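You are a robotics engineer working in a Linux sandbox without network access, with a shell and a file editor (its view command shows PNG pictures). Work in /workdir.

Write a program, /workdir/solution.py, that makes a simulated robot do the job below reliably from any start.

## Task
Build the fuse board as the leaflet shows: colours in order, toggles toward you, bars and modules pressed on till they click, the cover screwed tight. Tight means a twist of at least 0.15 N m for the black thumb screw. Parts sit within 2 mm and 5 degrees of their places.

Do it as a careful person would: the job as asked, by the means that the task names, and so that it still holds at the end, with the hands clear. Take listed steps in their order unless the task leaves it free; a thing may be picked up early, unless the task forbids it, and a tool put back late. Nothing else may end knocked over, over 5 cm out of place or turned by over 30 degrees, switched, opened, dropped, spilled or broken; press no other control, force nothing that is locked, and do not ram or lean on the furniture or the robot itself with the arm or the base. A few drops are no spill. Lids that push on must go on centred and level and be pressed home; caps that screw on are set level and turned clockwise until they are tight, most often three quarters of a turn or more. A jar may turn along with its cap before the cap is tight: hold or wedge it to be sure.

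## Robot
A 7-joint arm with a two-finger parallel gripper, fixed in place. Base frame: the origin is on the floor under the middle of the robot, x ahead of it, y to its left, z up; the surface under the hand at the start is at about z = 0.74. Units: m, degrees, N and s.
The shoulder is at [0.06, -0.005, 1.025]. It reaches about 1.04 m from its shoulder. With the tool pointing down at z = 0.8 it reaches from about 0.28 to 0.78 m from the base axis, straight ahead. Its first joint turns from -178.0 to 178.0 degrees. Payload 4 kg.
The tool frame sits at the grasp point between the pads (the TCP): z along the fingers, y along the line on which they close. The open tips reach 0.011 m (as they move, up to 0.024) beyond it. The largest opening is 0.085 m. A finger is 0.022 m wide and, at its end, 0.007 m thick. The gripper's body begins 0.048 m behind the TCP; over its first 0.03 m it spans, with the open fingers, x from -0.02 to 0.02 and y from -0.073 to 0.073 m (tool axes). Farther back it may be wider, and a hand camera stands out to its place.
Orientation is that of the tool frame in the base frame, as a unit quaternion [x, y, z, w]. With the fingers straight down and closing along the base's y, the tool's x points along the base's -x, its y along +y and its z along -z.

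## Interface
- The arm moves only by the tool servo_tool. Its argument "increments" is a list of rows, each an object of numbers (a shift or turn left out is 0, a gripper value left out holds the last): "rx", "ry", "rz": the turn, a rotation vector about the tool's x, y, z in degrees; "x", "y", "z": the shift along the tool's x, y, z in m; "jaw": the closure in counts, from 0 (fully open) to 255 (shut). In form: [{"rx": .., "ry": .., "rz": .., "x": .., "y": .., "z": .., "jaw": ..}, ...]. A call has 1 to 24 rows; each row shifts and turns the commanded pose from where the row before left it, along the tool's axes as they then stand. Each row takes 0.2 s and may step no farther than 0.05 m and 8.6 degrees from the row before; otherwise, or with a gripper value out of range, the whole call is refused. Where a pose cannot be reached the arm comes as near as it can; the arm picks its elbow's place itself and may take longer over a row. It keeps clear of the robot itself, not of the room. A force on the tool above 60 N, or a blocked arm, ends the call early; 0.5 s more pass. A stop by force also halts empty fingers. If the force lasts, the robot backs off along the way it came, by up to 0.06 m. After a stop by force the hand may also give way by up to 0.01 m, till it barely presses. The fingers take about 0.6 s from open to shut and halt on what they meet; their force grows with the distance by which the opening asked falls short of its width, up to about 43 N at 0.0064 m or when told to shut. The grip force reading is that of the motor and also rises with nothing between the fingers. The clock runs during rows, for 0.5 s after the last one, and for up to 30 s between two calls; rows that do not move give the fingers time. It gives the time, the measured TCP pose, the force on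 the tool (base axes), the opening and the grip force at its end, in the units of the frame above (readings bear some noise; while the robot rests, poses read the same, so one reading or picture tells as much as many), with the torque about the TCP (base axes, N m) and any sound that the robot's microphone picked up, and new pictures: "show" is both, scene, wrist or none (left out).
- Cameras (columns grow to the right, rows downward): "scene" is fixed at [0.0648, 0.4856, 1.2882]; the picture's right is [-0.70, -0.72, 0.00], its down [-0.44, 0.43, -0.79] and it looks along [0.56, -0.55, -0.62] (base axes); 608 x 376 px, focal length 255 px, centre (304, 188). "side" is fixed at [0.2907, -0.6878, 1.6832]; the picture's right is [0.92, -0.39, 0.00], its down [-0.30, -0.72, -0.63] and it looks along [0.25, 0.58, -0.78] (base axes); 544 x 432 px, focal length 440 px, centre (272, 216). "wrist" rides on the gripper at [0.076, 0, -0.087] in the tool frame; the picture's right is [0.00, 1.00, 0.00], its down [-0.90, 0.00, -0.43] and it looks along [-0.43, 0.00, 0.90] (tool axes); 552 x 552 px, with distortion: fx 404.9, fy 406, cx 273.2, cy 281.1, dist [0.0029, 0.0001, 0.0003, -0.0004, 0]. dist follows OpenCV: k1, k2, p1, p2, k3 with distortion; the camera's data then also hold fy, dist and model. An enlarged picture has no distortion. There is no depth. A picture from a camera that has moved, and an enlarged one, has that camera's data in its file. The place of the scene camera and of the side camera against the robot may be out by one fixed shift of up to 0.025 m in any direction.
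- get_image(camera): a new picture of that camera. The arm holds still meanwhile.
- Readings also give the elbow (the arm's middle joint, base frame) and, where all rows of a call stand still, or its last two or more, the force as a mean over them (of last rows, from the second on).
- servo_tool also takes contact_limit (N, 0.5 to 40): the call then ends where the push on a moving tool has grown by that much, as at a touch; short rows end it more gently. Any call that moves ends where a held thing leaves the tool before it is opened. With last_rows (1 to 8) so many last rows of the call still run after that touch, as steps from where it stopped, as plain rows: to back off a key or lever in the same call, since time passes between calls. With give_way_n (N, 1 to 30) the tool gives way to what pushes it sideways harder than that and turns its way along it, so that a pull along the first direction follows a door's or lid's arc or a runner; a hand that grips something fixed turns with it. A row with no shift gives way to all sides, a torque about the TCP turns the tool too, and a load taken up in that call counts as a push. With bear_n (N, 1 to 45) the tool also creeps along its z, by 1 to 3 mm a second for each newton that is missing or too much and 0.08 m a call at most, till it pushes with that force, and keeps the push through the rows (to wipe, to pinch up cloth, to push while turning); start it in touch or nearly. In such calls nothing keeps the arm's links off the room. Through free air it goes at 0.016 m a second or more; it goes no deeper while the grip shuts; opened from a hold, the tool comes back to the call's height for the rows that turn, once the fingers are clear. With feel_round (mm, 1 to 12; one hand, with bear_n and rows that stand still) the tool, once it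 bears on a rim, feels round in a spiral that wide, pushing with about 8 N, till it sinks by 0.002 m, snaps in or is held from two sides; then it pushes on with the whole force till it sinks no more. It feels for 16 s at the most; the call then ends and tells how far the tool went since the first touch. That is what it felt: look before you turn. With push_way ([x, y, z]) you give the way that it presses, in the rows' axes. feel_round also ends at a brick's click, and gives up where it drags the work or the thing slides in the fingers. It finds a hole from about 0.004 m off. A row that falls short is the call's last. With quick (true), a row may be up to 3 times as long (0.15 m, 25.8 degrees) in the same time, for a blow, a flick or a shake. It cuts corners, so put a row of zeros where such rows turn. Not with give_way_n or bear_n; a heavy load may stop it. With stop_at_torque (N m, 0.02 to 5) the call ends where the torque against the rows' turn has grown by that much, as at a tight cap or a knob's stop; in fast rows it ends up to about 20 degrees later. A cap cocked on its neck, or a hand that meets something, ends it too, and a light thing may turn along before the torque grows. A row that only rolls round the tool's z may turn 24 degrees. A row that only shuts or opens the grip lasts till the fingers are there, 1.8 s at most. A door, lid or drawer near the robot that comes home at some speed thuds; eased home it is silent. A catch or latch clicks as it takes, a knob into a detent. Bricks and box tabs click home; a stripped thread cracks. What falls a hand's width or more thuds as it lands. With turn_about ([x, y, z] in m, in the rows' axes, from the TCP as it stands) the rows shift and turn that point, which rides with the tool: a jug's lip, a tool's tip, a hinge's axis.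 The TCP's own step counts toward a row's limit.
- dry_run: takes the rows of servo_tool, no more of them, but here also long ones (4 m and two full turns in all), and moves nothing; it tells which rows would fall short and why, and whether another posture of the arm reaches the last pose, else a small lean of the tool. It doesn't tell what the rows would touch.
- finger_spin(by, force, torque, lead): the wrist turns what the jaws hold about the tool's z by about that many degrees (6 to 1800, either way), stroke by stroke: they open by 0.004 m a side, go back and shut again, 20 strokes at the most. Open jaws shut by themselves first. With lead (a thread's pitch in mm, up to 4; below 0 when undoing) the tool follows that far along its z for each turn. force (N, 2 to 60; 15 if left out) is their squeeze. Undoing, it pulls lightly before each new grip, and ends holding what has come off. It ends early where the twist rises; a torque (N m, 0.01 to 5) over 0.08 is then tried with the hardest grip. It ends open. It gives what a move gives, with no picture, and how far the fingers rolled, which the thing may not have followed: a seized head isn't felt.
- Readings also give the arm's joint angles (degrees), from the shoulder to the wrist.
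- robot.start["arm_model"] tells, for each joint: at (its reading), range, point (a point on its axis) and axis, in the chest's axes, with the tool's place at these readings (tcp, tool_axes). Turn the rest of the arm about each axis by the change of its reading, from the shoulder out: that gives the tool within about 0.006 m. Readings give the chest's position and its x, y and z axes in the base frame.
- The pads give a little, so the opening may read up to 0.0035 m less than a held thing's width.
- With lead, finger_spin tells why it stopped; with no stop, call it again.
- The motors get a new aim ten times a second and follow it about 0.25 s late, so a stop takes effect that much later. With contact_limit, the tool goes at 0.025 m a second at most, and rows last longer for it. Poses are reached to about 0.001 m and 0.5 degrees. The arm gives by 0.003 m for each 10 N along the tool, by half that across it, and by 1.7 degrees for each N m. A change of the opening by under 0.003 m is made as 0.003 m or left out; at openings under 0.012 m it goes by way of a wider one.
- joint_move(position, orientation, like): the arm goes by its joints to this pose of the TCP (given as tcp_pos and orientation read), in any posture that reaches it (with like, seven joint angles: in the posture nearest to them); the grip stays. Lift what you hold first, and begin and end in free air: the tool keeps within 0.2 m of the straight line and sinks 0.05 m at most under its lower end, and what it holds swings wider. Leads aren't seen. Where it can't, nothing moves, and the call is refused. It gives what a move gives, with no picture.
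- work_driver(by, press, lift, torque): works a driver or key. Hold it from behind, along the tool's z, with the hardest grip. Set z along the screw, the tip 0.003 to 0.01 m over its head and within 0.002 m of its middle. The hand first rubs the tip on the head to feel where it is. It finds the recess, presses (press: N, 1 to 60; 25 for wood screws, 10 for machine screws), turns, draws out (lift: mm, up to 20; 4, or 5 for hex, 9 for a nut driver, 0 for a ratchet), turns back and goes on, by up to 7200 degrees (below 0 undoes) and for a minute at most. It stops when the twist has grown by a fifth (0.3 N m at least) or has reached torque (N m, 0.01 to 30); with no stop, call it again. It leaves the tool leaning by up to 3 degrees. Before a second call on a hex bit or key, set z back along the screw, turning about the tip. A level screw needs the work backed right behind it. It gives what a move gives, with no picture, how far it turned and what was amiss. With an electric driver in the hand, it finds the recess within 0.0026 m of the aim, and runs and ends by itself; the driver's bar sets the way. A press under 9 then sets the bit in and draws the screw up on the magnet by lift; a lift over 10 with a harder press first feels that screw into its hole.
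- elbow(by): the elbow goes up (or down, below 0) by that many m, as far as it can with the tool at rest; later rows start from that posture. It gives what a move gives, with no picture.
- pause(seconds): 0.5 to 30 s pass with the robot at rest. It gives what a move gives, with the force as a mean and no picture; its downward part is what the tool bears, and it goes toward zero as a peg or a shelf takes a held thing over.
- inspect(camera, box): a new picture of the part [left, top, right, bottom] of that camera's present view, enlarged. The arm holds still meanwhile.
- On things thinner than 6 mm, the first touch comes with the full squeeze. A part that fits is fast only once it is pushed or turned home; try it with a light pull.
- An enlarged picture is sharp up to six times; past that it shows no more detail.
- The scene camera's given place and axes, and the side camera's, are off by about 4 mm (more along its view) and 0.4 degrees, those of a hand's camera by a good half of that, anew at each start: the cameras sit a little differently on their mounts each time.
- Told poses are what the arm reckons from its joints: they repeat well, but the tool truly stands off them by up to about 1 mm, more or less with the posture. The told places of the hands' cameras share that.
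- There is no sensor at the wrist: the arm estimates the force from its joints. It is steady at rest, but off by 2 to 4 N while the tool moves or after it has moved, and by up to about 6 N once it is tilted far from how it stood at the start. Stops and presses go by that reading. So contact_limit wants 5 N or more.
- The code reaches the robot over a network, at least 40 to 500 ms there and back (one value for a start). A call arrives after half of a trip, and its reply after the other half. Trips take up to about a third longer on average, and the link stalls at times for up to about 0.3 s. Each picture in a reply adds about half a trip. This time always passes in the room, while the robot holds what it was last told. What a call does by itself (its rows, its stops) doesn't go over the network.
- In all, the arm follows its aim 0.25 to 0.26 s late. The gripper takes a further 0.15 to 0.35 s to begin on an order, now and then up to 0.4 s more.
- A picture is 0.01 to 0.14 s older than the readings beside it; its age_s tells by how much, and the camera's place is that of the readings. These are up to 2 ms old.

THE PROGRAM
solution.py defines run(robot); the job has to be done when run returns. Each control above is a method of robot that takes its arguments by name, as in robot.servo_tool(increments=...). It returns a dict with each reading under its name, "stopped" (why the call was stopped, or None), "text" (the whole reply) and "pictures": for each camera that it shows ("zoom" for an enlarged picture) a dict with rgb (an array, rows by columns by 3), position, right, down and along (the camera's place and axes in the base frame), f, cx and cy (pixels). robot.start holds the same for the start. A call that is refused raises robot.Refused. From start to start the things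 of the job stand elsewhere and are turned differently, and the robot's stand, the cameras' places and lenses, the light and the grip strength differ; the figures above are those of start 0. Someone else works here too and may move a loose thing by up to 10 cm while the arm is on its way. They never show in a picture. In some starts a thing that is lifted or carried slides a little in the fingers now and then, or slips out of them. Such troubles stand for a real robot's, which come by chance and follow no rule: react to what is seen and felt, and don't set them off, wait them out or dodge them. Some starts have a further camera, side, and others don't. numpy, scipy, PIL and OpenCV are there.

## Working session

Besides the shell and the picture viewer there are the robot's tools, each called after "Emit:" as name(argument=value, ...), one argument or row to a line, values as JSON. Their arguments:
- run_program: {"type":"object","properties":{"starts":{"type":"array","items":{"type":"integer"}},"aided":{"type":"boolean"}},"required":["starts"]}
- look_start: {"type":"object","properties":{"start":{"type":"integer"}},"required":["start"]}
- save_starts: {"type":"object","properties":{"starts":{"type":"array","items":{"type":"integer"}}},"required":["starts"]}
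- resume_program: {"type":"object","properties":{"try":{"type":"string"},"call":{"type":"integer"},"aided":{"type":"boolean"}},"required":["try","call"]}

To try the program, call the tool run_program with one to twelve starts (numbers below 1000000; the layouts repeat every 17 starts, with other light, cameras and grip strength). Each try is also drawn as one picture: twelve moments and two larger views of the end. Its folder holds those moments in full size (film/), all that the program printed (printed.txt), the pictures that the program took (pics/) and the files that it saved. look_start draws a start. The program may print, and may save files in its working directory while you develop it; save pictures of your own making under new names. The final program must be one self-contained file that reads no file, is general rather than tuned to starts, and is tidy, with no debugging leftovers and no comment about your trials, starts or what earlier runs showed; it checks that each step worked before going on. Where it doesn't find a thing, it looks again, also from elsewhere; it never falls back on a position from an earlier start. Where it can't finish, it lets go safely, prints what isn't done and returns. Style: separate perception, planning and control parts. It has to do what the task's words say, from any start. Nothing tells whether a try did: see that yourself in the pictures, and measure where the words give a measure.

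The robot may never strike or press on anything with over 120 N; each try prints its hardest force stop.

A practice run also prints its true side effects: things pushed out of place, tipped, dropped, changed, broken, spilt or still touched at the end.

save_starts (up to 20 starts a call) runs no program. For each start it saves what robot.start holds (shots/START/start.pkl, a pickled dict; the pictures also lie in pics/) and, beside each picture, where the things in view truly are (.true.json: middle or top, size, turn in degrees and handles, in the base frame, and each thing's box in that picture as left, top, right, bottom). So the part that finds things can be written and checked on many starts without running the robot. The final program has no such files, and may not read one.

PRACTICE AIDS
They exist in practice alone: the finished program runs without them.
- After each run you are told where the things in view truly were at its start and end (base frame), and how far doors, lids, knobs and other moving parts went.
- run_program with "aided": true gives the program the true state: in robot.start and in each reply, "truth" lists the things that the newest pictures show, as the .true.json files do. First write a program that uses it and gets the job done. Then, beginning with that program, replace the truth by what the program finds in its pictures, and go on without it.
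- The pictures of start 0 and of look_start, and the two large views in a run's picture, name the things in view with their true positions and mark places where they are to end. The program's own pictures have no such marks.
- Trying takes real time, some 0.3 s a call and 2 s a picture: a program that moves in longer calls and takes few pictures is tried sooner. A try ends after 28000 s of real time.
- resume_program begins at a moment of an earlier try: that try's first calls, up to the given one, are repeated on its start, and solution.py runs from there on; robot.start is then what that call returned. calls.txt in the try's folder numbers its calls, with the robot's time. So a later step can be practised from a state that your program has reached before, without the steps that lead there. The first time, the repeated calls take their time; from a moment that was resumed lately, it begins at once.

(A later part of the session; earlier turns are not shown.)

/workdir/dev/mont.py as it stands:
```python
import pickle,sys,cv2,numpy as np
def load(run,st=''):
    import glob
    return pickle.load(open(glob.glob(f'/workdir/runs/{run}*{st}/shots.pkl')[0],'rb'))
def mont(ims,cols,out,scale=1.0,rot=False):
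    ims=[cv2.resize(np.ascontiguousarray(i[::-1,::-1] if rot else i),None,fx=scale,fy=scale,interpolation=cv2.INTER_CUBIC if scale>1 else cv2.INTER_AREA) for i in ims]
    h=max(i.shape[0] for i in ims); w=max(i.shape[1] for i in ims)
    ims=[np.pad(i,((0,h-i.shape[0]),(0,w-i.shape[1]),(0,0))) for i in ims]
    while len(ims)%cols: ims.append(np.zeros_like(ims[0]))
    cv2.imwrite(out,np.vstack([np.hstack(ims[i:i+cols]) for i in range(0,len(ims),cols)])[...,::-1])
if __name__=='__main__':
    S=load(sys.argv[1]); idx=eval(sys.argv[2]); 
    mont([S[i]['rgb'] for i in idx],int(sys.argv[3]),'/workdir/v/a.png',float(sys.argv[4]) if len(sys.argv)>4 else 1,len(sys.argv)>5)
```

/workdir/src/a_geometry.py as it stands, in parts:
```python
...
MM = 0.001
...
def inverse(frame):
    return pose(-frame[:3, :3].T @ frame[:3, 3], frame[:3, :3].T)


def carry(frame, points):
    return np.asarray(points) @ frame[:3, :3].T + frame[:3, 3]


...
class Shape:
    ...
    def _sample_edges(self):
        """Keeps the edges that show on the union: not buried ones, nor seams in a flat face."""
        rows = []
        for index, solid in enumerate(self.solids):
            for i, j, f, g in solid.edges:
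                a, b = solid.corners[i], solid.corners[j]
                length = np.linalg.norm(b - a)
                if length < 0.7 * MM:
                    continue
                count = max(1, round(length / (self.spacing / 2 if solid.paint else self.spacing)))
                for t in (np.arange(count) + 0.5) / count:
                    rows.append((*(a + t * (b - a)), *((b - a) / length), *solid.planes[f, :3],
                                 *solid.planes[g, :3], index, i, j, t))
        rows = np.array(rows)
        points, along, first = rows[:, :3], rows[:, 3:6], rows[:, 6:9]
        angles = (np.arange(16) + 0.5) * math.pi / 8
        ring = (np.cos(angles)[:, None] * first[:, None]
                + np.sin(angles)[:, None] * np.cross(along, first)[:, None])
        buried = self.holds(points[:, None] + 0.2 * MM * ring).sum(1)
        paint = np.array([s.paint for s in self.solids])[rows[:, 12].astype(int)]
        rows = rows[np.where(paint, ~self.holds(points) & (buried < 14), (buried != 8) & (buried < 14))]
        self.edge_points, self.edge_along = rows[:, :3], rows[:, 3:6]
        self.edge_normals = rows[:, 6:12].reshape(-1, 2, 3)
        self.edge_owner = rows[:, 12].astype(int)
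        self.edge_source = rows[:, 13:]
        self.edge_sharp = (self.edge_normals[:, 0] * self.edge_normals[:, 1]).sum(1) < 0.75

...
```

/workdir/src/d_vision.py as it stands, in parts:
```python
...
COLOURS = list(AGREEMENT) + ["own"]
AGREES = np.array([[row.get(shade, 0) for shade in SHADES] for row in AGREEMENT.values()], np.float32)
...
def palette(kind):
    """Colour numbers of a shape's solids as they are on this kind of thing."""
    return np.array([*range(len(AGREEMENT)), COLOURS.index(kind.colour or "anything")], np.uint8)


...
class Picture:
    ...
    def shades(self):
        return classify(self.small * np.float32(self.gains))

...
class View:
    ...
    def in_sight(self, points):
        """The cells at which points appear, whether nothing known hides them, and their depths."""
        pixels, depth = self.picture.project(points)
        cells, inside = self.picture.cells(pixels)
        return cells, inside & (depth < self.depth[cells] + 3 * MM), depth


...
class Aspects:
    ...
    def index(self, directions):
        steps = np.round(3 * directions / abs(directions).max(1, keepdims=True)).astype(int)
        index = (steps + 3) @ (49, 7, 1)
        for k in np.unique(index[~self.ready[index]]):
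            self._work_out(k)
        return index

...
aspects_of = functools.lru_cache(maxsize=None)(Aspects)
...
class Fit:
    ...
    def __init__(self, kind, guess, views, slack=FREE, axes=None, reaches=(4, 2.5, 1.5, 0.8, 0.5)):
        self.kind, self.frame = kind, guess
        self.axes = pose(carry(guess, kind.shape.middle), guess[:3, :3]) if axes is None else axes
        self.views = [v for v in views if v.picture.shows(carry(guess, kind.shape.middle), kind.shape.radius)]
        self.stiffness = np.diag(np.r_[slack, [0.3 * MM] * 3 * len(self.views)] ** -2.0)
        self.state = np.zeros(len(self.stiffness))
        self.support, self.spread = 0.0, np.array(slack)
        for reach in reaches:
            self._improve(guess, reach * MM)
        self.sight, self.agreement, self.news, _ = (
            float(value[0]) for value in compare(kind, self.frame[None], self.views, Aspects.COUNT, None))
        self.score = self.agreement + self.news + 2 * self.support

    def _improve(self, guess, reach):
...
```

```bash
cd /workdir && cat src/e_scene.py dev/lib.py dev/t_survey.py dev/base2.py dev/e2.py
```

```text
# ======================================================================================
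# Perception: the scene, and how things are found in it
# ======================================================================================

SEARCH_AREA = ((0.15, 0.98), (-0.75, 0.65))
WHOLE_AREA = Table([(x, y) for x in SEARCH_AREA[0] for y in SEARCH_AREA[1]])


def area_grid(step, area=SEARCH_AREA, heights=(TABLE_Z,)):
    return np.stack(np.meshgrid(np.arange(*area[0], step), np.arange(*area[1], step), heights, indexing="ij"), -1)


def mat_map(pictures):
    """Points on the table top, and at which of them the pictures show bare mat."""
    grid = area_grid(0.01)[:, :, 0]
    votes = np.zeros(grid.shape[:2])
    for picture in pictures:
        cells, inside = picture.cells(picture.project(grid)[0])
        inside &= picture.finger_depth.flat[cells] == np.inf
        votes += inside * np.where(picture.shades.flat[cells] == list(SHADES).index("mat"), 1, -1)
    return grid, ndimage.binary_opening(votes > 0, iterations=2)


def colour_gains(pictures):
    """The gains that undo the camera's exposure and colour cast, going by the mat."""
    mat = np.concatenate([p.small[p.shades == list(SHADES).index("mat")] for p in pictures])
    return MAT_RGB / np.median(mat, 0) if len(mat) > 1000 else np.ones(3)


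def pad_kind(opening):
    """The two finger pads as the camera sees them, in the tool frame."""
    tip, face = tip_reach(opening) / MM + 0.4, opening / 2 / MM
    outline = [(s * x - 0.3, tip - z) for s in SIDES for x, z in ((11, 37.5), (11, 3.35), (7.65, 0))]
    solids = [prism(outline, 1, (s * (face + 0.1), s * (face + 6.75)), "steel") for s in SIDES]
    for s in SIDES:
        solids.append(block((10.65, 10.75), (s * (face + 1.65), s * (face + 6.75)), (tip - 37.5, tip - 3.35), "steel"))
        solids[-1].paint = True
    return Kind("pads", Shape(solids, MM))


def camera_correction(picture):
    """Where the camera truly sits against where it is told to, from a picture of the fingers; or None."""
    kind = pad_kind(picture.opening)
    bare = Picture(picture.rgb, picture.frame, picture.focal, picture.centre, picture.tool, None)
    views = [View(bare, [], WHOLE_AREA)]
    slack = np.repeat((3 * MM, 0.004), 3)
    fits = [Fit(kind, picture.frame @ shift_mm(*offset) @ inverse(picture.frame) @ picture.tool, views, slack,
                picture.frame, (4, 3, 2, 1.2, 0.7, 0.4, 0.4))
            for offset in [(0, 0, 0), *(3 * np.r_[np.eye(3), -np.eye(3)])]]
    best = max(fits, key=lambda fit: fit.support)
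    if best.support < 0.45:
        return None
    return inverse(picture.frame) @ picture.tool @ inverse(best.frame) @ picture.frame


def orientations():
    """Turns to try: lying on each face at every heading, and a spread of all others."""
    faces = [np.eye(3), turn(X, 90), turn(X, -90), turn(Y, 90), turn(Y, -90), turn(X, 180)]
    flat = [turn(Z, yaw) @ face for face in faces for yaw in range(0, 360, 12)]
    k = np.arange(700) + 0.5
    inner, outer, a, b = np.sqrt(k / 700), np.sqrt(1 - k / 700), 2 * math.pi * k / math.sqrt(2), 2 * math.pi * k / 1.5337512
    spread = Rotation.from_quat(np.c_[inner * np.sin(a), inner * np.cos(a), outer * np.sin(b), outer * np.cos(b)])
    return np.concatenate([flat, spread.as_matrix()])


ORIENTATIONS = orientations()


def marks(kind):
    """What gives a part away: a colour, the size of its patch, and where that lies on the part."""
    if kind in MODULES:
        return [("white", 0.02, kind.shape.middle), (kind.colour, 0.006, (0, -0.01, 0.073))]
    if kind in BARS:
        return [(kind.colour, 0.012, (0, 0, 0.008))]
    return {BLANK: [("grey", 0.016, kind.shape.middle)], COMB: [("red", 0.012, (0, 0, 0.008))],
            ENTRY: [("black", 0.008, kind.shape.middle)], SCREW: [("black", 0.008, (0, 0, 0.006))]}[kind]


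def blobs(views, table, colour, radius, area, count):
    """The places where the views agree on most of a colour that nothing known accounts for."""
    grid = area_grid(0.005, area, TABLE_Z + np.array((8, 16, 24, 34, 46, 60, 76, 90)) * MM).astype(np.float32)
    total, sight = np.zeros((2, *grid.shape[:-1]), np.float32)
    for view in views:
        size = view.picture.size
        news = np.maximum(AGREES[COLOURS.index(colour), view.shades] - view.explained, 0).reshape(size, size)
        reach = 0.35 * radius * view.picture.focal / (view.picture.eye[2] - TABLE_Z)
        news = np.sqrt(cv2.GaussianBlur(news, (0, 0), reach)).ravel()
        cells, seen, _ = view.in_sight(grid)
        total += np.log(news[cells] + 0.1) * seen
        sight += seen
    merit = np.exp((total - 1.2) / (sight + 0.6)) * table.holds(grid[..., :2])
    places = []
    while len(places) < count and merit.max() > 0.3:
        places.append(grid.reshape(-1, 3)[merit.argmax()].astype(float))
        merit[((grid - places[-1]) ** 2).sum(-1) < (2.2 * radius + 0.005) ** 2] = 0
    return places


def poses_about(kind, place, anchor):
    frames = np.tile(np.eye(4), (len(ORIENTATIONS), 1, 1))
    frames[:, :3, :3], frames[:, :3, 3] = ORIENTATIONS, place - ORIENTATIONS @ anchor
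    return frames


def standing_poses(kind, area, step, yaws, height=TABLE_Z):
    places = area_grid(step, area, (height,)).reshape(-1, 3)
    frames = np.tile(np.eye(4), (len(yaws), len(places), 1, 1))
    for frame, yaw in zip(frames, yaws):
        frame[:, :3, :3], frame[:, :3, 3] = turn(Z, yaw), places - turn(Z, yaw) @ (kind.shape.middle * (1, 1, 0))
    return frames.reshape(-1, 4, 4)


def around(point, reach):
    return [(value - reach, value + reach) for value in point[:2]]


def best_of(fits):
    return max(fits, key=lambda fit: fit.score, default=None)


def plausible(fit):
    return fit is not None and fit.sight > 0.25 and fit.agreement > 0.6 and fit.support > 0.3


class Scene:
    """The table and the things on it, as far as they are known."""

    def __init__(self):
        self.table = WHOLE_AREA
        self.case, self.cover, self.comb = Thing(CASE), Thing(COVER), Thing(COMB)
        self.fixtures = [Thing(LEAFLET), Thing(MODULE_TRAY), Thing(COVER_TRAY)]
        self.parts = [self.comb] + [Thing(kind) for kind in MODULES + BARS + [BLANK] * 2 + [SCREW] * 2 + [ENTRY] * 4]
        self.things = self.fixtures + [self.case, self.cover] + self.parts

    def others(self, *left_out):
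        return [t for t in self.things if t.frame is not None and t not in left_out]

    def views(self, pictures, *left_out):
        return [View(picture, self.others(*left_out), self.table) for picture in pictures]

    def take_stock(self, pictures, area=SEARCH_AREA):
        """Looks for every thing that has no known place, the large ones first."""
        for thing in self.fixtures + [self.case, self.cover]:
            if thing.frame is None:
                self._accept(thing, self.find_large(thing, pictures, area))
        for thing in self.parts:
            if thing.frame is None and thing.kind in MODULES:
                self._accept(thing, self.find_in_nest(thing, pictures))
        for thing in self.parts:
            if thing.frame is None and thing.kind not in (SCREW, ENTRY):
                self._accept(thing, self.find_part(thing, pictures, area))
        self._find_black_parts(pictures, area)

    @staticmethod
    def _accept(thing, fit):
        thing.fit = fit
        if plausible(fit):
            thing.frame = fit.frame

    def find_large(self, thing, pictures, area):
        kind, views = thing.kind, self.views(pictures, thing)
        yaws = range(-120, -59, 10) if kind is LEAFLET else range(0, 360, 15)
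        frames = standing_poses(kind, area, 0.04, yaws, TABLE_Z + 9 * MM * (kind is COVER))
        if kind is not LEAFLET:
            frames = frames[self.table.holds(frames[:, :2, 3], 0.05)]
        fits = search(kind, frames, views, 0.02, 8, standing=True, keep=3)
        half_turn = pose(kind.shape.middle) @ turned(Z, 180) @ pose(-kind.shape.middle)
        if kind is not LEAFLET:
            fits.append(Fit(kind, best_of(fits).frame @ half_turn, views, STANDING))
        return best_of([Fit(kind, best_of(fits).frame, views, STANDING)])

    def find_in_nest(self, thing, pictures):
        tray, kind = self.fixtures[1].frame, thing.kind
        if tray is None:
            return None
        views = self.views(pictures, thing)
        frames = np.array([tray @ shift_mm(x, y, 9) @ turned(Z, yaw) for x, y, _ in MODULE_NESTS for yaw in (0, 180)])
        fit = Fit(kind, frames[likeness(kind, frames, views, Aspects.COUNT, 2 * MM).argmax()], views, NESTED)
        return fit if fit.agreement > 0.8 and fit.news > 0.3 else None

    def find_part(self, thing, pictures, area, count=2):
        kind, views = thing.kind, self.views(pictures, thing)
        fits = []
        for colour, radius, anchor in marks(kind):
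            for place in blobs(views, self.table, colour, radius, area, count):
                fits += search(kind, poses_about(kind, place, anchor), views, radius * 0.6, 14, keep=3)
        return best_of(fits)

    def _find_black_parts(self, pictures, area):
        """Screws and entries look much alike: each dark spot goes to the kind that fits it better."""
        missing = [t for t in self.parts if t.frame is None and t.kind in (SCREW, ENTRY)]
        if not missing:
            return
        views, fits = self.views(pictures), []
        for place in blobs(views, self.table, "black", 0.008, area, len(missing) + 2):
            for kind in (SCREW, ENTRY):
                fits += search(kind, poses_about(kind, place, marks(kind)[0][2]), views, 0.005, 14, keep=2)
        while fits:
            fit = best_of(fits)
            fits = [f for f in fits if np.linalg.norm(f.axes[:3, 3] - fit.axes[:3, 3]) > 0.016]
            thing = next((t for t in missing if t.kind is fit.kind and t.frame is None), None)
            if thing is not None:
                self._accept(thing, fit)


NESTED = np.array([0.002, 0.002, 0.001, 0.02, 0.02, 0.03])
import sys,glob,time,pickle,os; sys.path.insert(0,'/workdir/dev')
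os.environ['OMP_NUM_THREADS']=os.environ['OPENBLAS_NUM_THREADS']='1'
for _f in sorted(glob.glob('/workdir/src/*.py')): exec(compile(open(_f).read(),_f,'exec'))
from mont import load,mont
cv2.setNumThreads(1)
np.set_printoptions(precision=2,suppress=True,linewidth=170)
def told(p):
    U,_,W=np.linalg.svd(np.c_[p['right'],p['down'],p['along']]); return pose(p['position'],U@W)
def mount(S): return untwist(np.mean([twist(inverse(p['tool'])@told(p)) for p in S if 'tool' in p],0))
def pic(p,M,C=np.eye(4),gains=1.0): return Picture(p['rgb'],told(p)@C,p['f'],(p['cx']-.5,p['cy']-.5),told(p)@inverse(M),p['width'],gains)
def overlay(p,items,sc=1,view=None,im=None):
    im=cv2.resize(p.rgb if im is None else im,None,fx=sc,fy=sc,interpolation=cv2.INTER_CUBIC)
    for k,T in items:
        i,_=visible_edges(k.shape,carry(inverse(T),p.eye)); P=carry(T,k.shape.edge_points[i])
        if view is not None: P=P[view.in_sight(P)[1]]
        for u in (p.project(P)[0]+.5)*sc-.5:
            if abs(u).max()<5000: cv2.circle(im,tuple((u*16).round().astype(int)),12,(255,0,255),-1,cv2.LINE_AA,4)
    return im
def shade_im(p): return cv2.resize(np.array([v[0] for v in SHADES.values()],np.uint8)[p.shades],None,fx=2,fy=2,interpolation=cv2.INTER_NEAREST)
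def ypr(T): return np.r_[T[:3,3]*1000,Rotation.from_matrix(T[:3,:3]).as_euler('ZYX',degrees=True)].round(1)
exec(open('/workdir/dev/lib.py').read())
import json
def truth(st):
    t=json.load(open(glob.glob(f'/workdir/shots/{st%17}/pics/*scene.true.json')[0])); return t if isinstance(t,list) else t['things']
def survey(st):
    S=load('0',f'start{st}'); M=mount(S); t=time.time(); C=camera_correction(pic(S[12],M)); t1=time.time()
    if C is None: print('NO CORRECTION'); C=np.eye(4)
    P=[pic(p,M,C) for p in S[1:11]]; g=colour_gains(P); P=[pic(p,M,C,g) for p in S[1:11]]
    sc=Scene(); grid,bare=mat_map(P); sc.table=Table(grid[bare][:,:2]); sc.take_stock(P)
    print(st,'C',twist(C)[:3]*1000,np.degrees(twist(C)[3:]),'t',round(t1-t,1),round(time.time()-t1,1))
    return sc,P
def report(st,sc,verbose):
    tr=truth(st)
    for th in sc.things:
        f=getattr(th,'fit',None); e=''; bad=th.frame is None
        c=[k for k in tr if all(w in k['name'] for w in th.kind.name.split()) and th.kind not in (COVER_TRAY,)]
        if c and f:
            mid=carry(f.frame,th.shape.middle); k=min(c,key=lambda k:np.linalg.norm(mid-k['centre'])); d=np.linalg.norm(mid-k['centre'])*1000; tl=angle_between(f.frame[:3,2],Z)-k.get('tilt',0)
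            e=f'err {d:.1f} tilt {tl:.0f}'; bad|=d>4 or abs(tl)>8
        if verbose or bad: print('  ','BAD' if bad else '   ',th.kind.name.ljust(20),'none' if f is None else f'{ypr(f.frame)} sight {f.sight:.1f} agr {f.agreement:.2f} new {f.news:.2f} sup {f.support:.2f} {e}')
if __name__=='__main__':
    for st in eval(sys.argv[1]):
        sc,P=survey(st); report(st,sc,len(sys.argv)>2)
        pickle.dump([t.frame for t in sc.things],open(f'/tmp/frames{st}.pkl','wb'))
        V=sc.views(P)
        cv2.imwrite(f'/workdir/v/s{st}.png',np.hstack([overlay(P[i],[(t.kind,t.frame) for t in sc.others()],1,V[i]) for i in ((3,6,1,8) if P[0].eye[1]<0 else (1,8,3,6))])[...,::-1])

import pickle,time
DOWN=np.diag([-1.,1,-1])
class Dev:
    def __init__(s,robot):
        s.robot=robot; s.r=robot.start; s.shots=[]; s.arm=Arm(robot.start); s.aim=s.T
        p=robot.start['pictures']['wrist']; s.mount=inverse(s.T)@pose(p['position'],np.c_[p['right'],p['down'],p['along']]); s.cam=p
    @property
    def T(s): return pose(s.r['tcp_pos'],Rotation.from_quat(s.r['orientation']).as_matrix())
    def jm(s,T):
        q,c=s.arm.postures(T)
        try: s.r=s.robot.joint_move(position=T[:3,3].tolist(),orientation=Rotation.from_matrix(T[:3,:3]).as_quat().tolist(),like=q[0].tolist())
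        except s.robot.Refused as e: print('REFUSED',e,q,c); return False
        s.aim=T.copy(); print('jm',s.r['time'],np.round(q[0]),s.r['joint angles'],round(c[0],2),np.round(gap(T,s.T),4),s.r['stopped']); return True
    def move(s,T,step=0.04,astep=8,jaw=None,still=0,**kw):
        d=twist(inverse(s.aim)@T); n=int(max(1,np.ceil(np.linalg.norm(d[:3])/step),np.ceil(np.degrees(np.linalg.norm(d[3:]))/astep)))
        rows=[]
        for i in range(n):
            v=untwist(d*i/n)[:3,:3].T@d[:3]/n; w=np.degrees(d[3:])/n
            rows.append(dict(zip(('x','y','z','rx','ry','rz'),map(float,np.r_[v,w]))))
            if jaw is not None: rows[-1]['jaw']=jaw
        rows+=[{}]*still
        for i in range(0,len(rows),24):
            s.r=s.robot.servo_tool(increments=rows[i:i+24],**kw)
            if s.r['stopped']: break
        s.aim=s.T if s.r['stopped'] else T.copy()
        s.pr('mv',T)
    def pr(s,tag,T=None):
        r=s.r; print(tag,r['time'],np.round(s.T[:3,3]*1000,1),'' if T is None else np.round((s.T-T)[:3,3]*1000,1),'F',r['wrist_force'],'M',r['moment'],'w',r['gripper_width'],r['grip_force'],r['stopped'] or '',{k:v for k,v in r.items() if k not in KN})
    def jaw(s,j):
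        s.r=s.robot.servo_tool(increments=[{'jaw':j}]); s.pr('jaw')
    def look(s,target,dist,az,el,rolls=(0,90,-90,180,45,-45,135,-135)):
        C=[]
        for roll in rolls:
            R=turn(Z,az)@turn(Y,-el)@np.c_[Y,X,-Z]@turn(Z,roll)
            C.append(pose(np.array(target)-dist*R[:,2],R)@inverse(s.mount))
        c=s.arm.strain(C)+np.array([max(0,0.87-T[2,3])*100 for T in C])
        if c.min()>6: print('cannot',target,az,el); return False
        T=C[int(c.argmin())]
        if min(T[2,3],s.T[2,3])<0.93 and np.linalg.norm(T[:3,3]-s.T[:3,3])>0.01:
            if s.T[2,3]<0.93: s.move(raised(s.aim,0.93-s.T[2,3]))
            if not s.jm(raised(T,max(0,0.93-T[2,3]))): return False
            s.move(T); return True
        return s.jm(T)
    def zoom(s,name,target=None,mag=2,c=None):
        if c is None:
            if target is None: c=(276,276)
            else: q=carry(inverse(s.T@s.mount),target); c=(s.cam['cx']+s.cam['f']*q[0]/q[2],s.cam['cy']+s.cam['f']*q[1]/q[2])
        h=276/mag; cx=min(max(c[0],h),552-h); cy=min(max(c[1],h),552-h)
        r=s.robot.inspect(camera='wrist',box=[int(cx-h),int(cy-h),int(cx+h),int(cy+h)])
        pic=r['pictures']['zoom']; pic.update(tool=s.T,name=name,width=s.r['gripper_width']); s.shots.append(pic); return pic
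    def save(s): pickle.dump(s.shots,open('shots.pkl','wb'))
KN={'stopped','text','time','tcp_pos','orientation','wrist_force','moment','gripper_width','grip_force','joint angles','elbow','chest position','chest axes','pictures',"joints allow a turn about the tool's z of",'truth'}
import os,sys
AWAY=np.diag([1.,-1,-1])
def polar(T):
    b=math.atan2(T[1,3],T[0,3]-0.06); R=turn(Z,-math.degrees(b))@T[:3,:3]
    ax=np.cross(-Z,R[:,2]); sw=unit(ax)*math.acos(np.clip(-R[2,2],-1,1))
    tw=AWAY.T@Rotation.from_rotvec(-sw).as_matrix()@R
    return np.r_[b,math.hypot(T[0,3]-0.06,T[1,3]),T[2,3],sw[:2],math.atan2(tw[1,0],tw[0,0])]
def unpolar(v):
    B=turn(Z,math.degrees(v[0]))
    return pose(B@(v[1],0,v[2])+(0.06,0,0),B@Rotation.from_rotvec([v[3],v[4],0]).as_matrix()@AWAY@turn(Z,math.degrees(v[5])))
def travel(d,T):
    a,b=polar(d.aim),polar(T); n=1
    while True:
        P=[unpolar(a+(b-a)*k/n) for k in range(n+1)]
        D=np.array([twist(inverse(p)@q) for p,q in zip(P,P[1:])])
        if np.linalg.norm(D[:,:3],axis=1).max()<0.045 and np.degrees(np.linalg.norm(D[:,3:],axis=1)).max()<8.4: break
        n+=1
    rows=[dict(zip(('x','y','z','rx','ry','rz'),map(float,np.r_[v[:3],np.degrees(v[3:])]))) for v in D]
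    for i in range(0,n,24): d.r=d.robot.servo_tool(increments=rows[i:i+24])
    d.aim=T.copy(); print('tr',d.r['time'],n,np.round(gap(T,d.T),4),np.round(d.arm.postures(T)[0][0]),d.r['joint angles'],d.r['stopped'],d.r['wrist_force'])
def run(robot):
    out=sys.stdout; sys.stdout=open('log.txt','w')
    d=Dev(robot); d.shots.append(dict(name='start',start={k:v for k,v in robot.start.items() if k!='pictures'}))
    t=time.time(); c=time.process_time(); a=np.random.rand(300000)
    for i in range(100): np.sin(a)
    print(os.cpu_count(),os.getcwd(),time.time()-t,time.process_time()-c,file=out)
    def cam(b,r,z,el):
        R=turn(Z,b)@turn(Y,-el)@np.c_[-Y,-X,-Z]
        return pose(turn(Z,b)@(r,0,z)+(0.06,0,0),R)@inverse(d.mount)
    s=1 if d.T[1,3]>0 else -1
    first=True
    for b,r,z,el in [(s*b,0.44,1.17,3) for b in (45,22,0,-22,-45)]+[(s*b,0.69,1.15,0) for b in (-42,-21,0,21,42)]:
        T=cam(b,r,z,el)
        if first:
            if not d.jm(T): print('refused',file=out); travel(d,T)
            first=False
        else: travel(d,T)
        d.zoom('survey',mag=1); print(time.time()-t)
    travel(d,cam(0,0.62,1.1,42)); d.zoom('leaflet',mag=1.3)
    travel(d,unpolar([0,0.36,0.93,0,0,0])); d.jaw(120); d.zoom('fing',c=(273,400),mag=2)
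    d.save(); sys.stdout.flush(); sys.stdout=out
```

View /workdir/start0/pics/000_side.png

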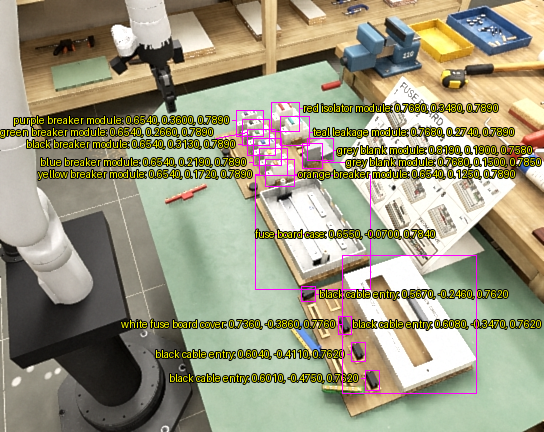

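```bash
cd /workdir && cat dev/mont.py && python -c "
import pickle,cv2
S=pickle.load(open('runs/009_start17/shots.pkl','rb'))
cv2.imwrite('v/leaf.png',cv2.resize(S[11]['rgb'],None,fx=1.6,fy=1.6,interpolation=cv2.INTER_CUBIC)[...,::-1])
" && cat runs/009_start17/printed.txt | head -20; ls runs/009_start17
```

```text
import pickle,sys,cv2,numpy as np
def load(run,st=''):
    import glob
    return pickle.load(open(glob.glob(f'/workdir/runs/{run}*{st}/shots.pkl')[0],'rb'))
def mont(ims,cols,out,scale=1.0,rot=False):
    ims=[cv2.resize(np.ascontiguousarray(i[::-1,::-1] if rot else i),None,fx=scale,fy=scale,interpolation=cv2.INTER_CUBIC if scale>1 else cv2.INTER_AREA) for i in ims]
    h=max(i.shape[0] for i in ims); w=max(i.shape[1] for i in ims)
    ims=[np.pad(i,((0,h-i.shape[0]),(0,w-i.shape[1]),(0,0))) for i in ims]
    while len(ims)%cols: ims.append(np.zeros_like(ims[0]))
    cv2.imwrite(out,np.vstack([np.hstack(ims[i:i+cols]) for i in range(0,len(ims),cols)])[...,::-1])
if __name__=='__main__':
    S=load(sys.argv[1]); idx=eval(sys.argv[2]); 
    mont([S[i]['rgb'] for i in idx],int(sys.argv[3]),'/workdir/v/a.png',float(sys.argv[4]) if len(sys.argv)>4 else 1,len(sys.argv)>5)
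2 /workdir/runs/009_start17 0.2637763023376465 0.26375699500000005
calls.txt
film
film.png
log.txt
pics
printed.txt
shots.pkl
solution.py
```

View /workdir/v/leaf.png

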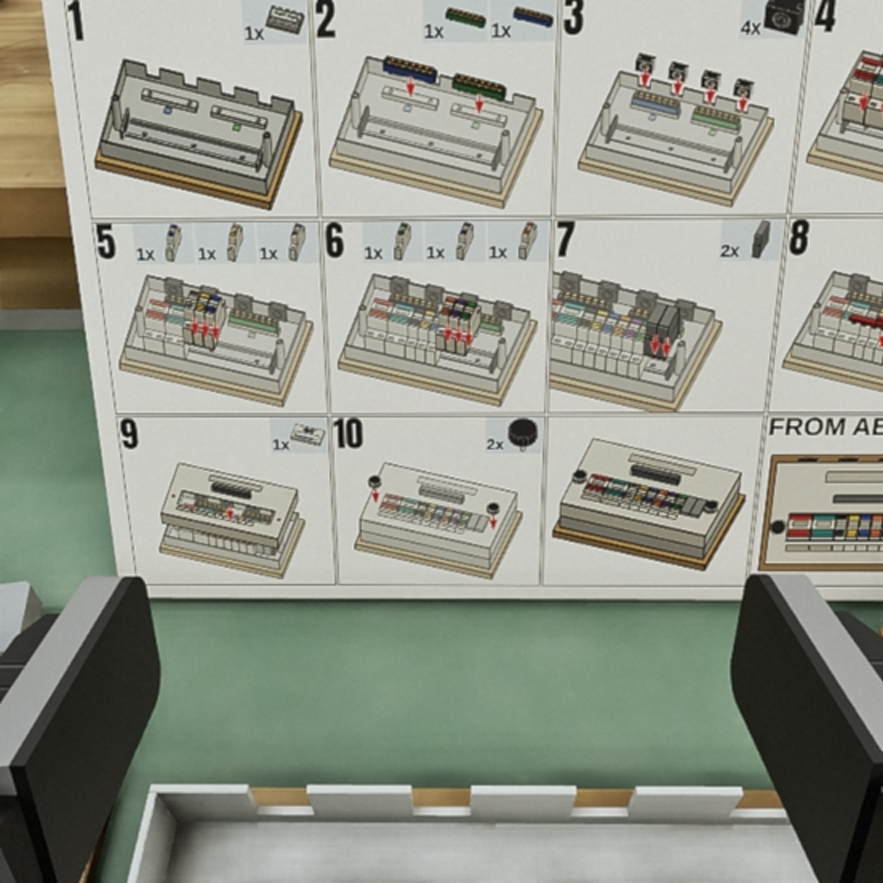

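```bash
cd /workdir && python - <<'EOF'
import re
p='src/d_vision.py'; s=open(p).read()
s=s.replace('''        self.score = self.agreement + self.news + 2 * self.support
''','''        self.marked = self._marks_agree()
        self.score = self.agreement + self.news + 2 * self.support + 0.5 * self.marked

    def _marks_agree(self):
        """The share of the thing's own colour that shows where it should."""
        aspects, own, agreeing, seen = aspects_of(self.kind.shape), COLOURS.index("own"), 0.0, 0.0
        if self.kind.colour is None:
            return 1.0
        for view in self.views:
            k = aspects.index(carry(inverse(self.frame), view.picture.eye[None]) - self.kind.shape.middle)[0]
            cells, shown, _ = view.in_sight(carry(self.frame, aspects.faces[k, aspects.colours[k] == own]))
            agreeing += AGREES[palette(self.kind)[own], view.shades[cells[shown]]].sum()
            seen += shown.sum()
        return float(agreeing / (seen + 2))
''')
s=s.replace("if length < 0.7 * MM:","if length < 0.7 * MM:")
open(p,'w').write(s)
p='src/e_scene.py'; s=open(p).read()
s=s.replace("return fit is not None and fit.sight > 0.25 and fit.agreement > 0.6 and fit.support > 0.3","return fit is not None and fit.sight > 0.25 and fit.agreement > 0.4 and fit.support > 0.33 and fit.marked > 0.3")
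s=s.replace("return fit if fit.agreement > 0.8 and fit.news > 0.3 else None","return fit if fit.support > 0.42 and fit.marked > 0.45 else None")
open(p,'w').write(s)
p='dev/t_survey.py'; s=open(p).read()
s=s.replace("sup {f.support:.2f} {e}","sup {f.support:.2f} mk {f.marked:.2f} {e}")
s=s.replace("bad|=d>4 or abs(tl)>8","bad|=d>4 or abs(tl)>8\n        if f: bad|=f.support<0.42")
open(p,'w').write(s)
EOF
(python dev/t_survey.py "range(17,26)" > /tmp/a.txt 2>&1 &) ; python dev/t_survey.py "range(26,34)" > /tmp/b.txt 2>&1; sleep 25; cat /tmp/a.txt /tmp/b.txt
```

```text
17 C [-1.67  1.58 -2.23] [ 0.17 -0.13  0.19] t 0.2 18.3
   BAD yellow breaker       [859.   66.3 803.9 -22.4 -27.1 146.8] sight 1.9 agr 0.84 new 0.83 sup 0.41 mk 0.00 err 248.5 tilt 138
   BAD blue breaker         [ 849.9   43.5  805.4  -15.5  -30.  -169.7] sight 1.8 agr 0.84 new 0.84 sup 0.46 mk 0.00 err 278.0 tilt 148
   BAD orange breaker       [ 848.8 -128.1  826.6  168.5   21.2 -161.3] sight 1.8 agr 0.78 new 0.78 sup 0.55 mk 0.00 err 337.7 tilt 152
   BAD blank                [885.6  61.2 743.4 -13.7 -25.6   4.6] sight 2.0 agr 0.82 new 0.82 sup 0.52 mk 1.00 err 135.2 tilt 26
   BAD blank                [879.9  24.6 813.7 168.2  41.4 129.3] sight 1.6 agr 0.76 new 0.76 sup 0.36 mk 1.00 err 167.0 tilt 118
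   BAD cable entry          [ 600.5 -489.7  760.2  -61.7  -87.2  -30.4] sight 3.7 agr 0.79 new 0.35 sup 0.53 mk 1.00 err 2.2 tilt 88
   BAD cable entry          [ 606.9 -362.2  760.5  -24.4  -87.9  -68.4] sight 3.7 agr 0.77 new 0.32 sup 0.51 mk 1.00 err 2.8 tilt 89
18 C [ 2.56  0.84 -2.45] [0.2  0.09 0.07] t 0.2 13.4
   BAD leaflet              [ 649.9 -361.5  739.7  -90.2    0.    -0. ] sight 2.0 agr 0.68 new 0.54 sup 0.29 mk 1.00 
   BAD cable entry          [ 604.6 -325.6  759.4   30.9   88.3  121.2] sight 3.4 agr 0.78 new 0.34 sup 0.47 mk 1.00 err 3.2 tilt 91
   BAD cable entry          [ 604.3 -389.4  759.5   19.8   88.9  109.5] sight 3.8 agr 0.76 new 0.29 sup 0.45 mk 1.00 err 2.9 tilt 90
19 C [ 0.1   0.05 -0.66] [ 0.04 -0.12  0.24] t 0.2 14.5
   BAD cable entry          [ 554.  -291.1  759.4 -178.7  -89.4  -90.9] sight 3.6 agr 0.75 new 0.31 sup 0.48 mk 1.00 err 3.9 tilt 90
20 C [-3.52  1.66 -1.48] [0.09 0.06 0.03] t 0.2 13.6
   BAD cable entry          [ 552.9 -411.8  763.3   83.7  -84.1 -176.9] sight 3.5 agr 0.75 new 0.29 sup 0.48 mk 1.00 err 2.0 tilt 96
21 C [-2.97 -1.09 -1.59] [ 0.14 -0.16  0.01] t 0.2 17.6
   BAD cable entry          [ 564.6 -293.9  751.8  -92.2   -2.6   15.1] sight 3.1 agr 0.69 new 0.20 sup 0.56 mk 1.00 err 4.1 tilt 15
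22 C [-0.91  1.87  0.76] [0.17 0.03 0.18] t 0.2 17.6
   BAD cable entry          [ 504.9 -266.6  758.6   35.4  -88.9 -125.1] sight 3.7 agr 0.83 new 0.42 sup 0.52 mk 1.00 err 4.5 tilt 91
   BAD cable entry          none
23 C [0.25 2.47 1.86] [ 0.16 -0.17 -0.05] t 0.2 15.1
   BAD leaflet              [858.6 -67.6 739.2 -91.3  -0.    0. ] sight 0.8 agr 0.69 new 0.46 sup 0.42 mk 1.00 
   BAD cable entry          [ 603.7 -493.   759.5 -126.9  -88.    36.9] sight 3.4 agr 0.78 new 0.32 sup 0.45 mk 1.00 err 2.4 tilt 88
   BAD cable entry          [ 604.9 -339.   757.7  -78.    75.4   17.6] sight 3.4 agr 0.75 new 0.31 sup 0.44 mk 1.00 err 1.3 tilt 76
24 C [ 1.28  0.34 -5.75] [ 0.21 -0.05 -0.04] t 0.2 15.1
   BAD cable entry          [ 603.7 -380.8  758.7  -67.7  -89.   -21.4] sight 3.1 agr 0.77 new 0.33 sup 0.54 mk 1.00 err 4.3 tilt 89
   BAD cable entry          [ 603.7 -286.9  759.6 -134.9  -88.5 -135.3] sight 2.8 agr 0.78 new 0.35 sup 0.51 mk 1.00 err 2.9 tilt 91
25 C [0.46 0.16 1.32] [ 0.21 -0.11 -0.05] t 0.2 14.5
   BAD cable entry          [ 553.8 -444.   759.8  -67.2  -89.2  -23.1] sight 3.6 agr 0.82 new 0.40 sup 0.53 mk 1.00 err 3.0 tilt 89
   BAD cable entry          [ 553.7 -252.4  759.5  -22.6  -89.4  -67.8] sight 4.0 agr 0.79 new 0.35 sup 0.54 mk 1.00 err 3.5 tilt 90
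   BAD cable entry          [ 554.2 -381.   758.3   63.6  -86.2 -155.1] sight 2.7 agr 0.76 new 0.35 sup 0.46 mk 1.00 err 5.5 tilt 93
26 C [-0.16  0.29 -2.04] [ 0.16  0.01 -0.14] t 0.2 17.3
   BAD red isolator         [921.5 445.4 868.4  13.4  64.5 160.2] sight 0.2 agr 0.29 new 0.25 sup 0.33 mk 0.76 err 142.3 tilt 12
   BAD blank                [718.9 256.4 757.1  90.1  -0.8  -0.4] sight 3.1 agr 0.84 new 0.64 sup 0.57 mk 1.00 err 7.2 tilt 1
27 C [ 1.7  -0.3  -1.18] [ 0.16  0.26 -0.09] t 0.2 14.0
   BAD cable entry          [ 481.9 -600.5  741.   -37.7   -3.1  -22. ] sight 2.0 agr 0.79 new 0.42 sup 0.65 mk 1.00 err 4.2 tilt 22
   BAD cable entry          [ 480.3 -465.6  751.3  -95.6   -6.3    8.8] sight 2.8 agr 0.75 new 0.31 sup 0.45 mk 1.00 err 2.5 tilt 11
28 C [ 1.84  0.67 -2.94] [ 0.07  0.05 -0.17] t 0.2 14.2
   BAD cable entry          [ 604.3 -338.5  761.1   77.2   80.3  166.1] sight 3.3 agr 0.78 new 0.34 sup 0.45 mk 1.00 err 3.1 tilt 99
29 C [ 0.41 -1.05 -0.36] [ 0.12 -0.07 -0.15] t 0.2 12.6
   BAD cover tray           [ 555.  -433.7  740.3  -91.4   -0.     0. ] sight 3.3 agr 0.48 new 0.47 sup 0.41 mk 1.00 
   BAD cable entry          [ 554.1 -480.2  758.9 -146.8  -89.    55.8] sight 3.4 agr 0.79 new 0.36 sup 0.45 mk 1.00 err 3.8 tilt 89
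   BAD cable entry          [ 555.5 -327.4  757.   111.8  -86.4  -24.1] sight 2.8 agr 0.76 new 0.35 sup 0.47 mk 1.00 err 5.5 tilt 87
   BAD cable entry          [ 553.9 -416.1  758.8  -86.2  -89.1   -4.7] sight 2.9 agr 0.76 new 0.33 sup 0.46 mk 1.00 err 3.8 tilt 89
   BAD cable entry          [ 736.9 -186.9  763.4  114.4  -16.5  -16.3] sight 1.6 agr 0.75 new 0.33 sup 0.29 mk 1.00 err 232.6 tilt 23
30 C [ 0.5   0.   -5.87] [-0.06 -0.    0.08] t 0.2 17.1
   BAD cable entry          [ 553.8 -316.3  759.1  -44.6   88.8 -133.9] sight 3.7 agr 0.73 new 0.32 sup 0.51 mk 1.00 err 3.9 tilt 91
31 C [-0.11 -0.76  6.06] [0.1  0.01 0.03] t 0.2 16.1
   BAD leaflet              [ 829.5 -254.   740.2  -67.1    0.     0. ] sight 1.1 agr 0.76 new 0.65 sup 0.25 mk 1.00 
   BAD cover                [ 837.4 -107.7  746.8   90.     0.    -0. ] sight 3.0 agr 0.85 new 0.82 sup 0.42 mk 1.00 err 428.2 tilt 0
   BAD blank                [ 692.9 -448.9  815.9  173.5  -15.4 -150.5] sight 2.1 agr 0.80 new 0.78 sup 0.26 mk 1.00 err 551.4 tilt 59
   BAD blank                [ 692.9 -448.9  815.9  173.5  -15.4 -150.5] sight 2.1 agr 0.80 new 0.78 sup 0.26 mk 1.00 err 551.4 tilt 59
   BAD cable entry          [ 506.4 -403.   758.5  -55.3  -89.1  -36. ] sight 2.8 agr 0.79 new 0.38 sup 0.50 mk 1.00 err 4.6 tilt 89
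   BAD cable entry          [ 666.3  284.9  786.3    1.8    6.2 -177.5] sight 3.8 agr 0.58 new 0.36 sup 0.26 mk 1.00 err 586.2 tilt 173
   BAD cable entry          none
32 C [ 0.51 -0.05 -0.14] [ 0.25 -0.12  0.15] t 0.2 16.5
   BAD red isolator         [ 673.9  148.5  797.9 -132.5   46.5 -154.3] sight 3.5 agr 0.68 new 0.39 sup 0.27 mk 0.00 err 253.6 tilt 128
   BAD cable entry          [ 530.7 -301.4  766.9  -89.4   -4.2  111. ] sight 4.0 agr 0.89 new 0.49 sup 0.58 mk 1.00 err 1.2 tilt 50
33 C [ 2.15  1.75 -0.32] [ 0.06 -0.05 -0.07] t 0.2 14.7
   BAD cable entry          [ 604.8 -479.6  763.6  -75.9  -25.9    8.4] sight 3.7 agr 0.68 new 0.18 sup 0.35 mk 1.00 err 13.9 tilt 27
```

```bash
cd /workdir && python - <<'EOF'
import sys; sys.path.insert(0,'dev')
from mont import *
ims=[]
for st in (17,26,31,32):
    S=load('0',f'start{st}'); 
    ims+= [S[i]['rgb'] for i in (6,8,10,11)]
mont(ims,4,'v/a.png',0.62)
EOF
```

```text
(no output)
```

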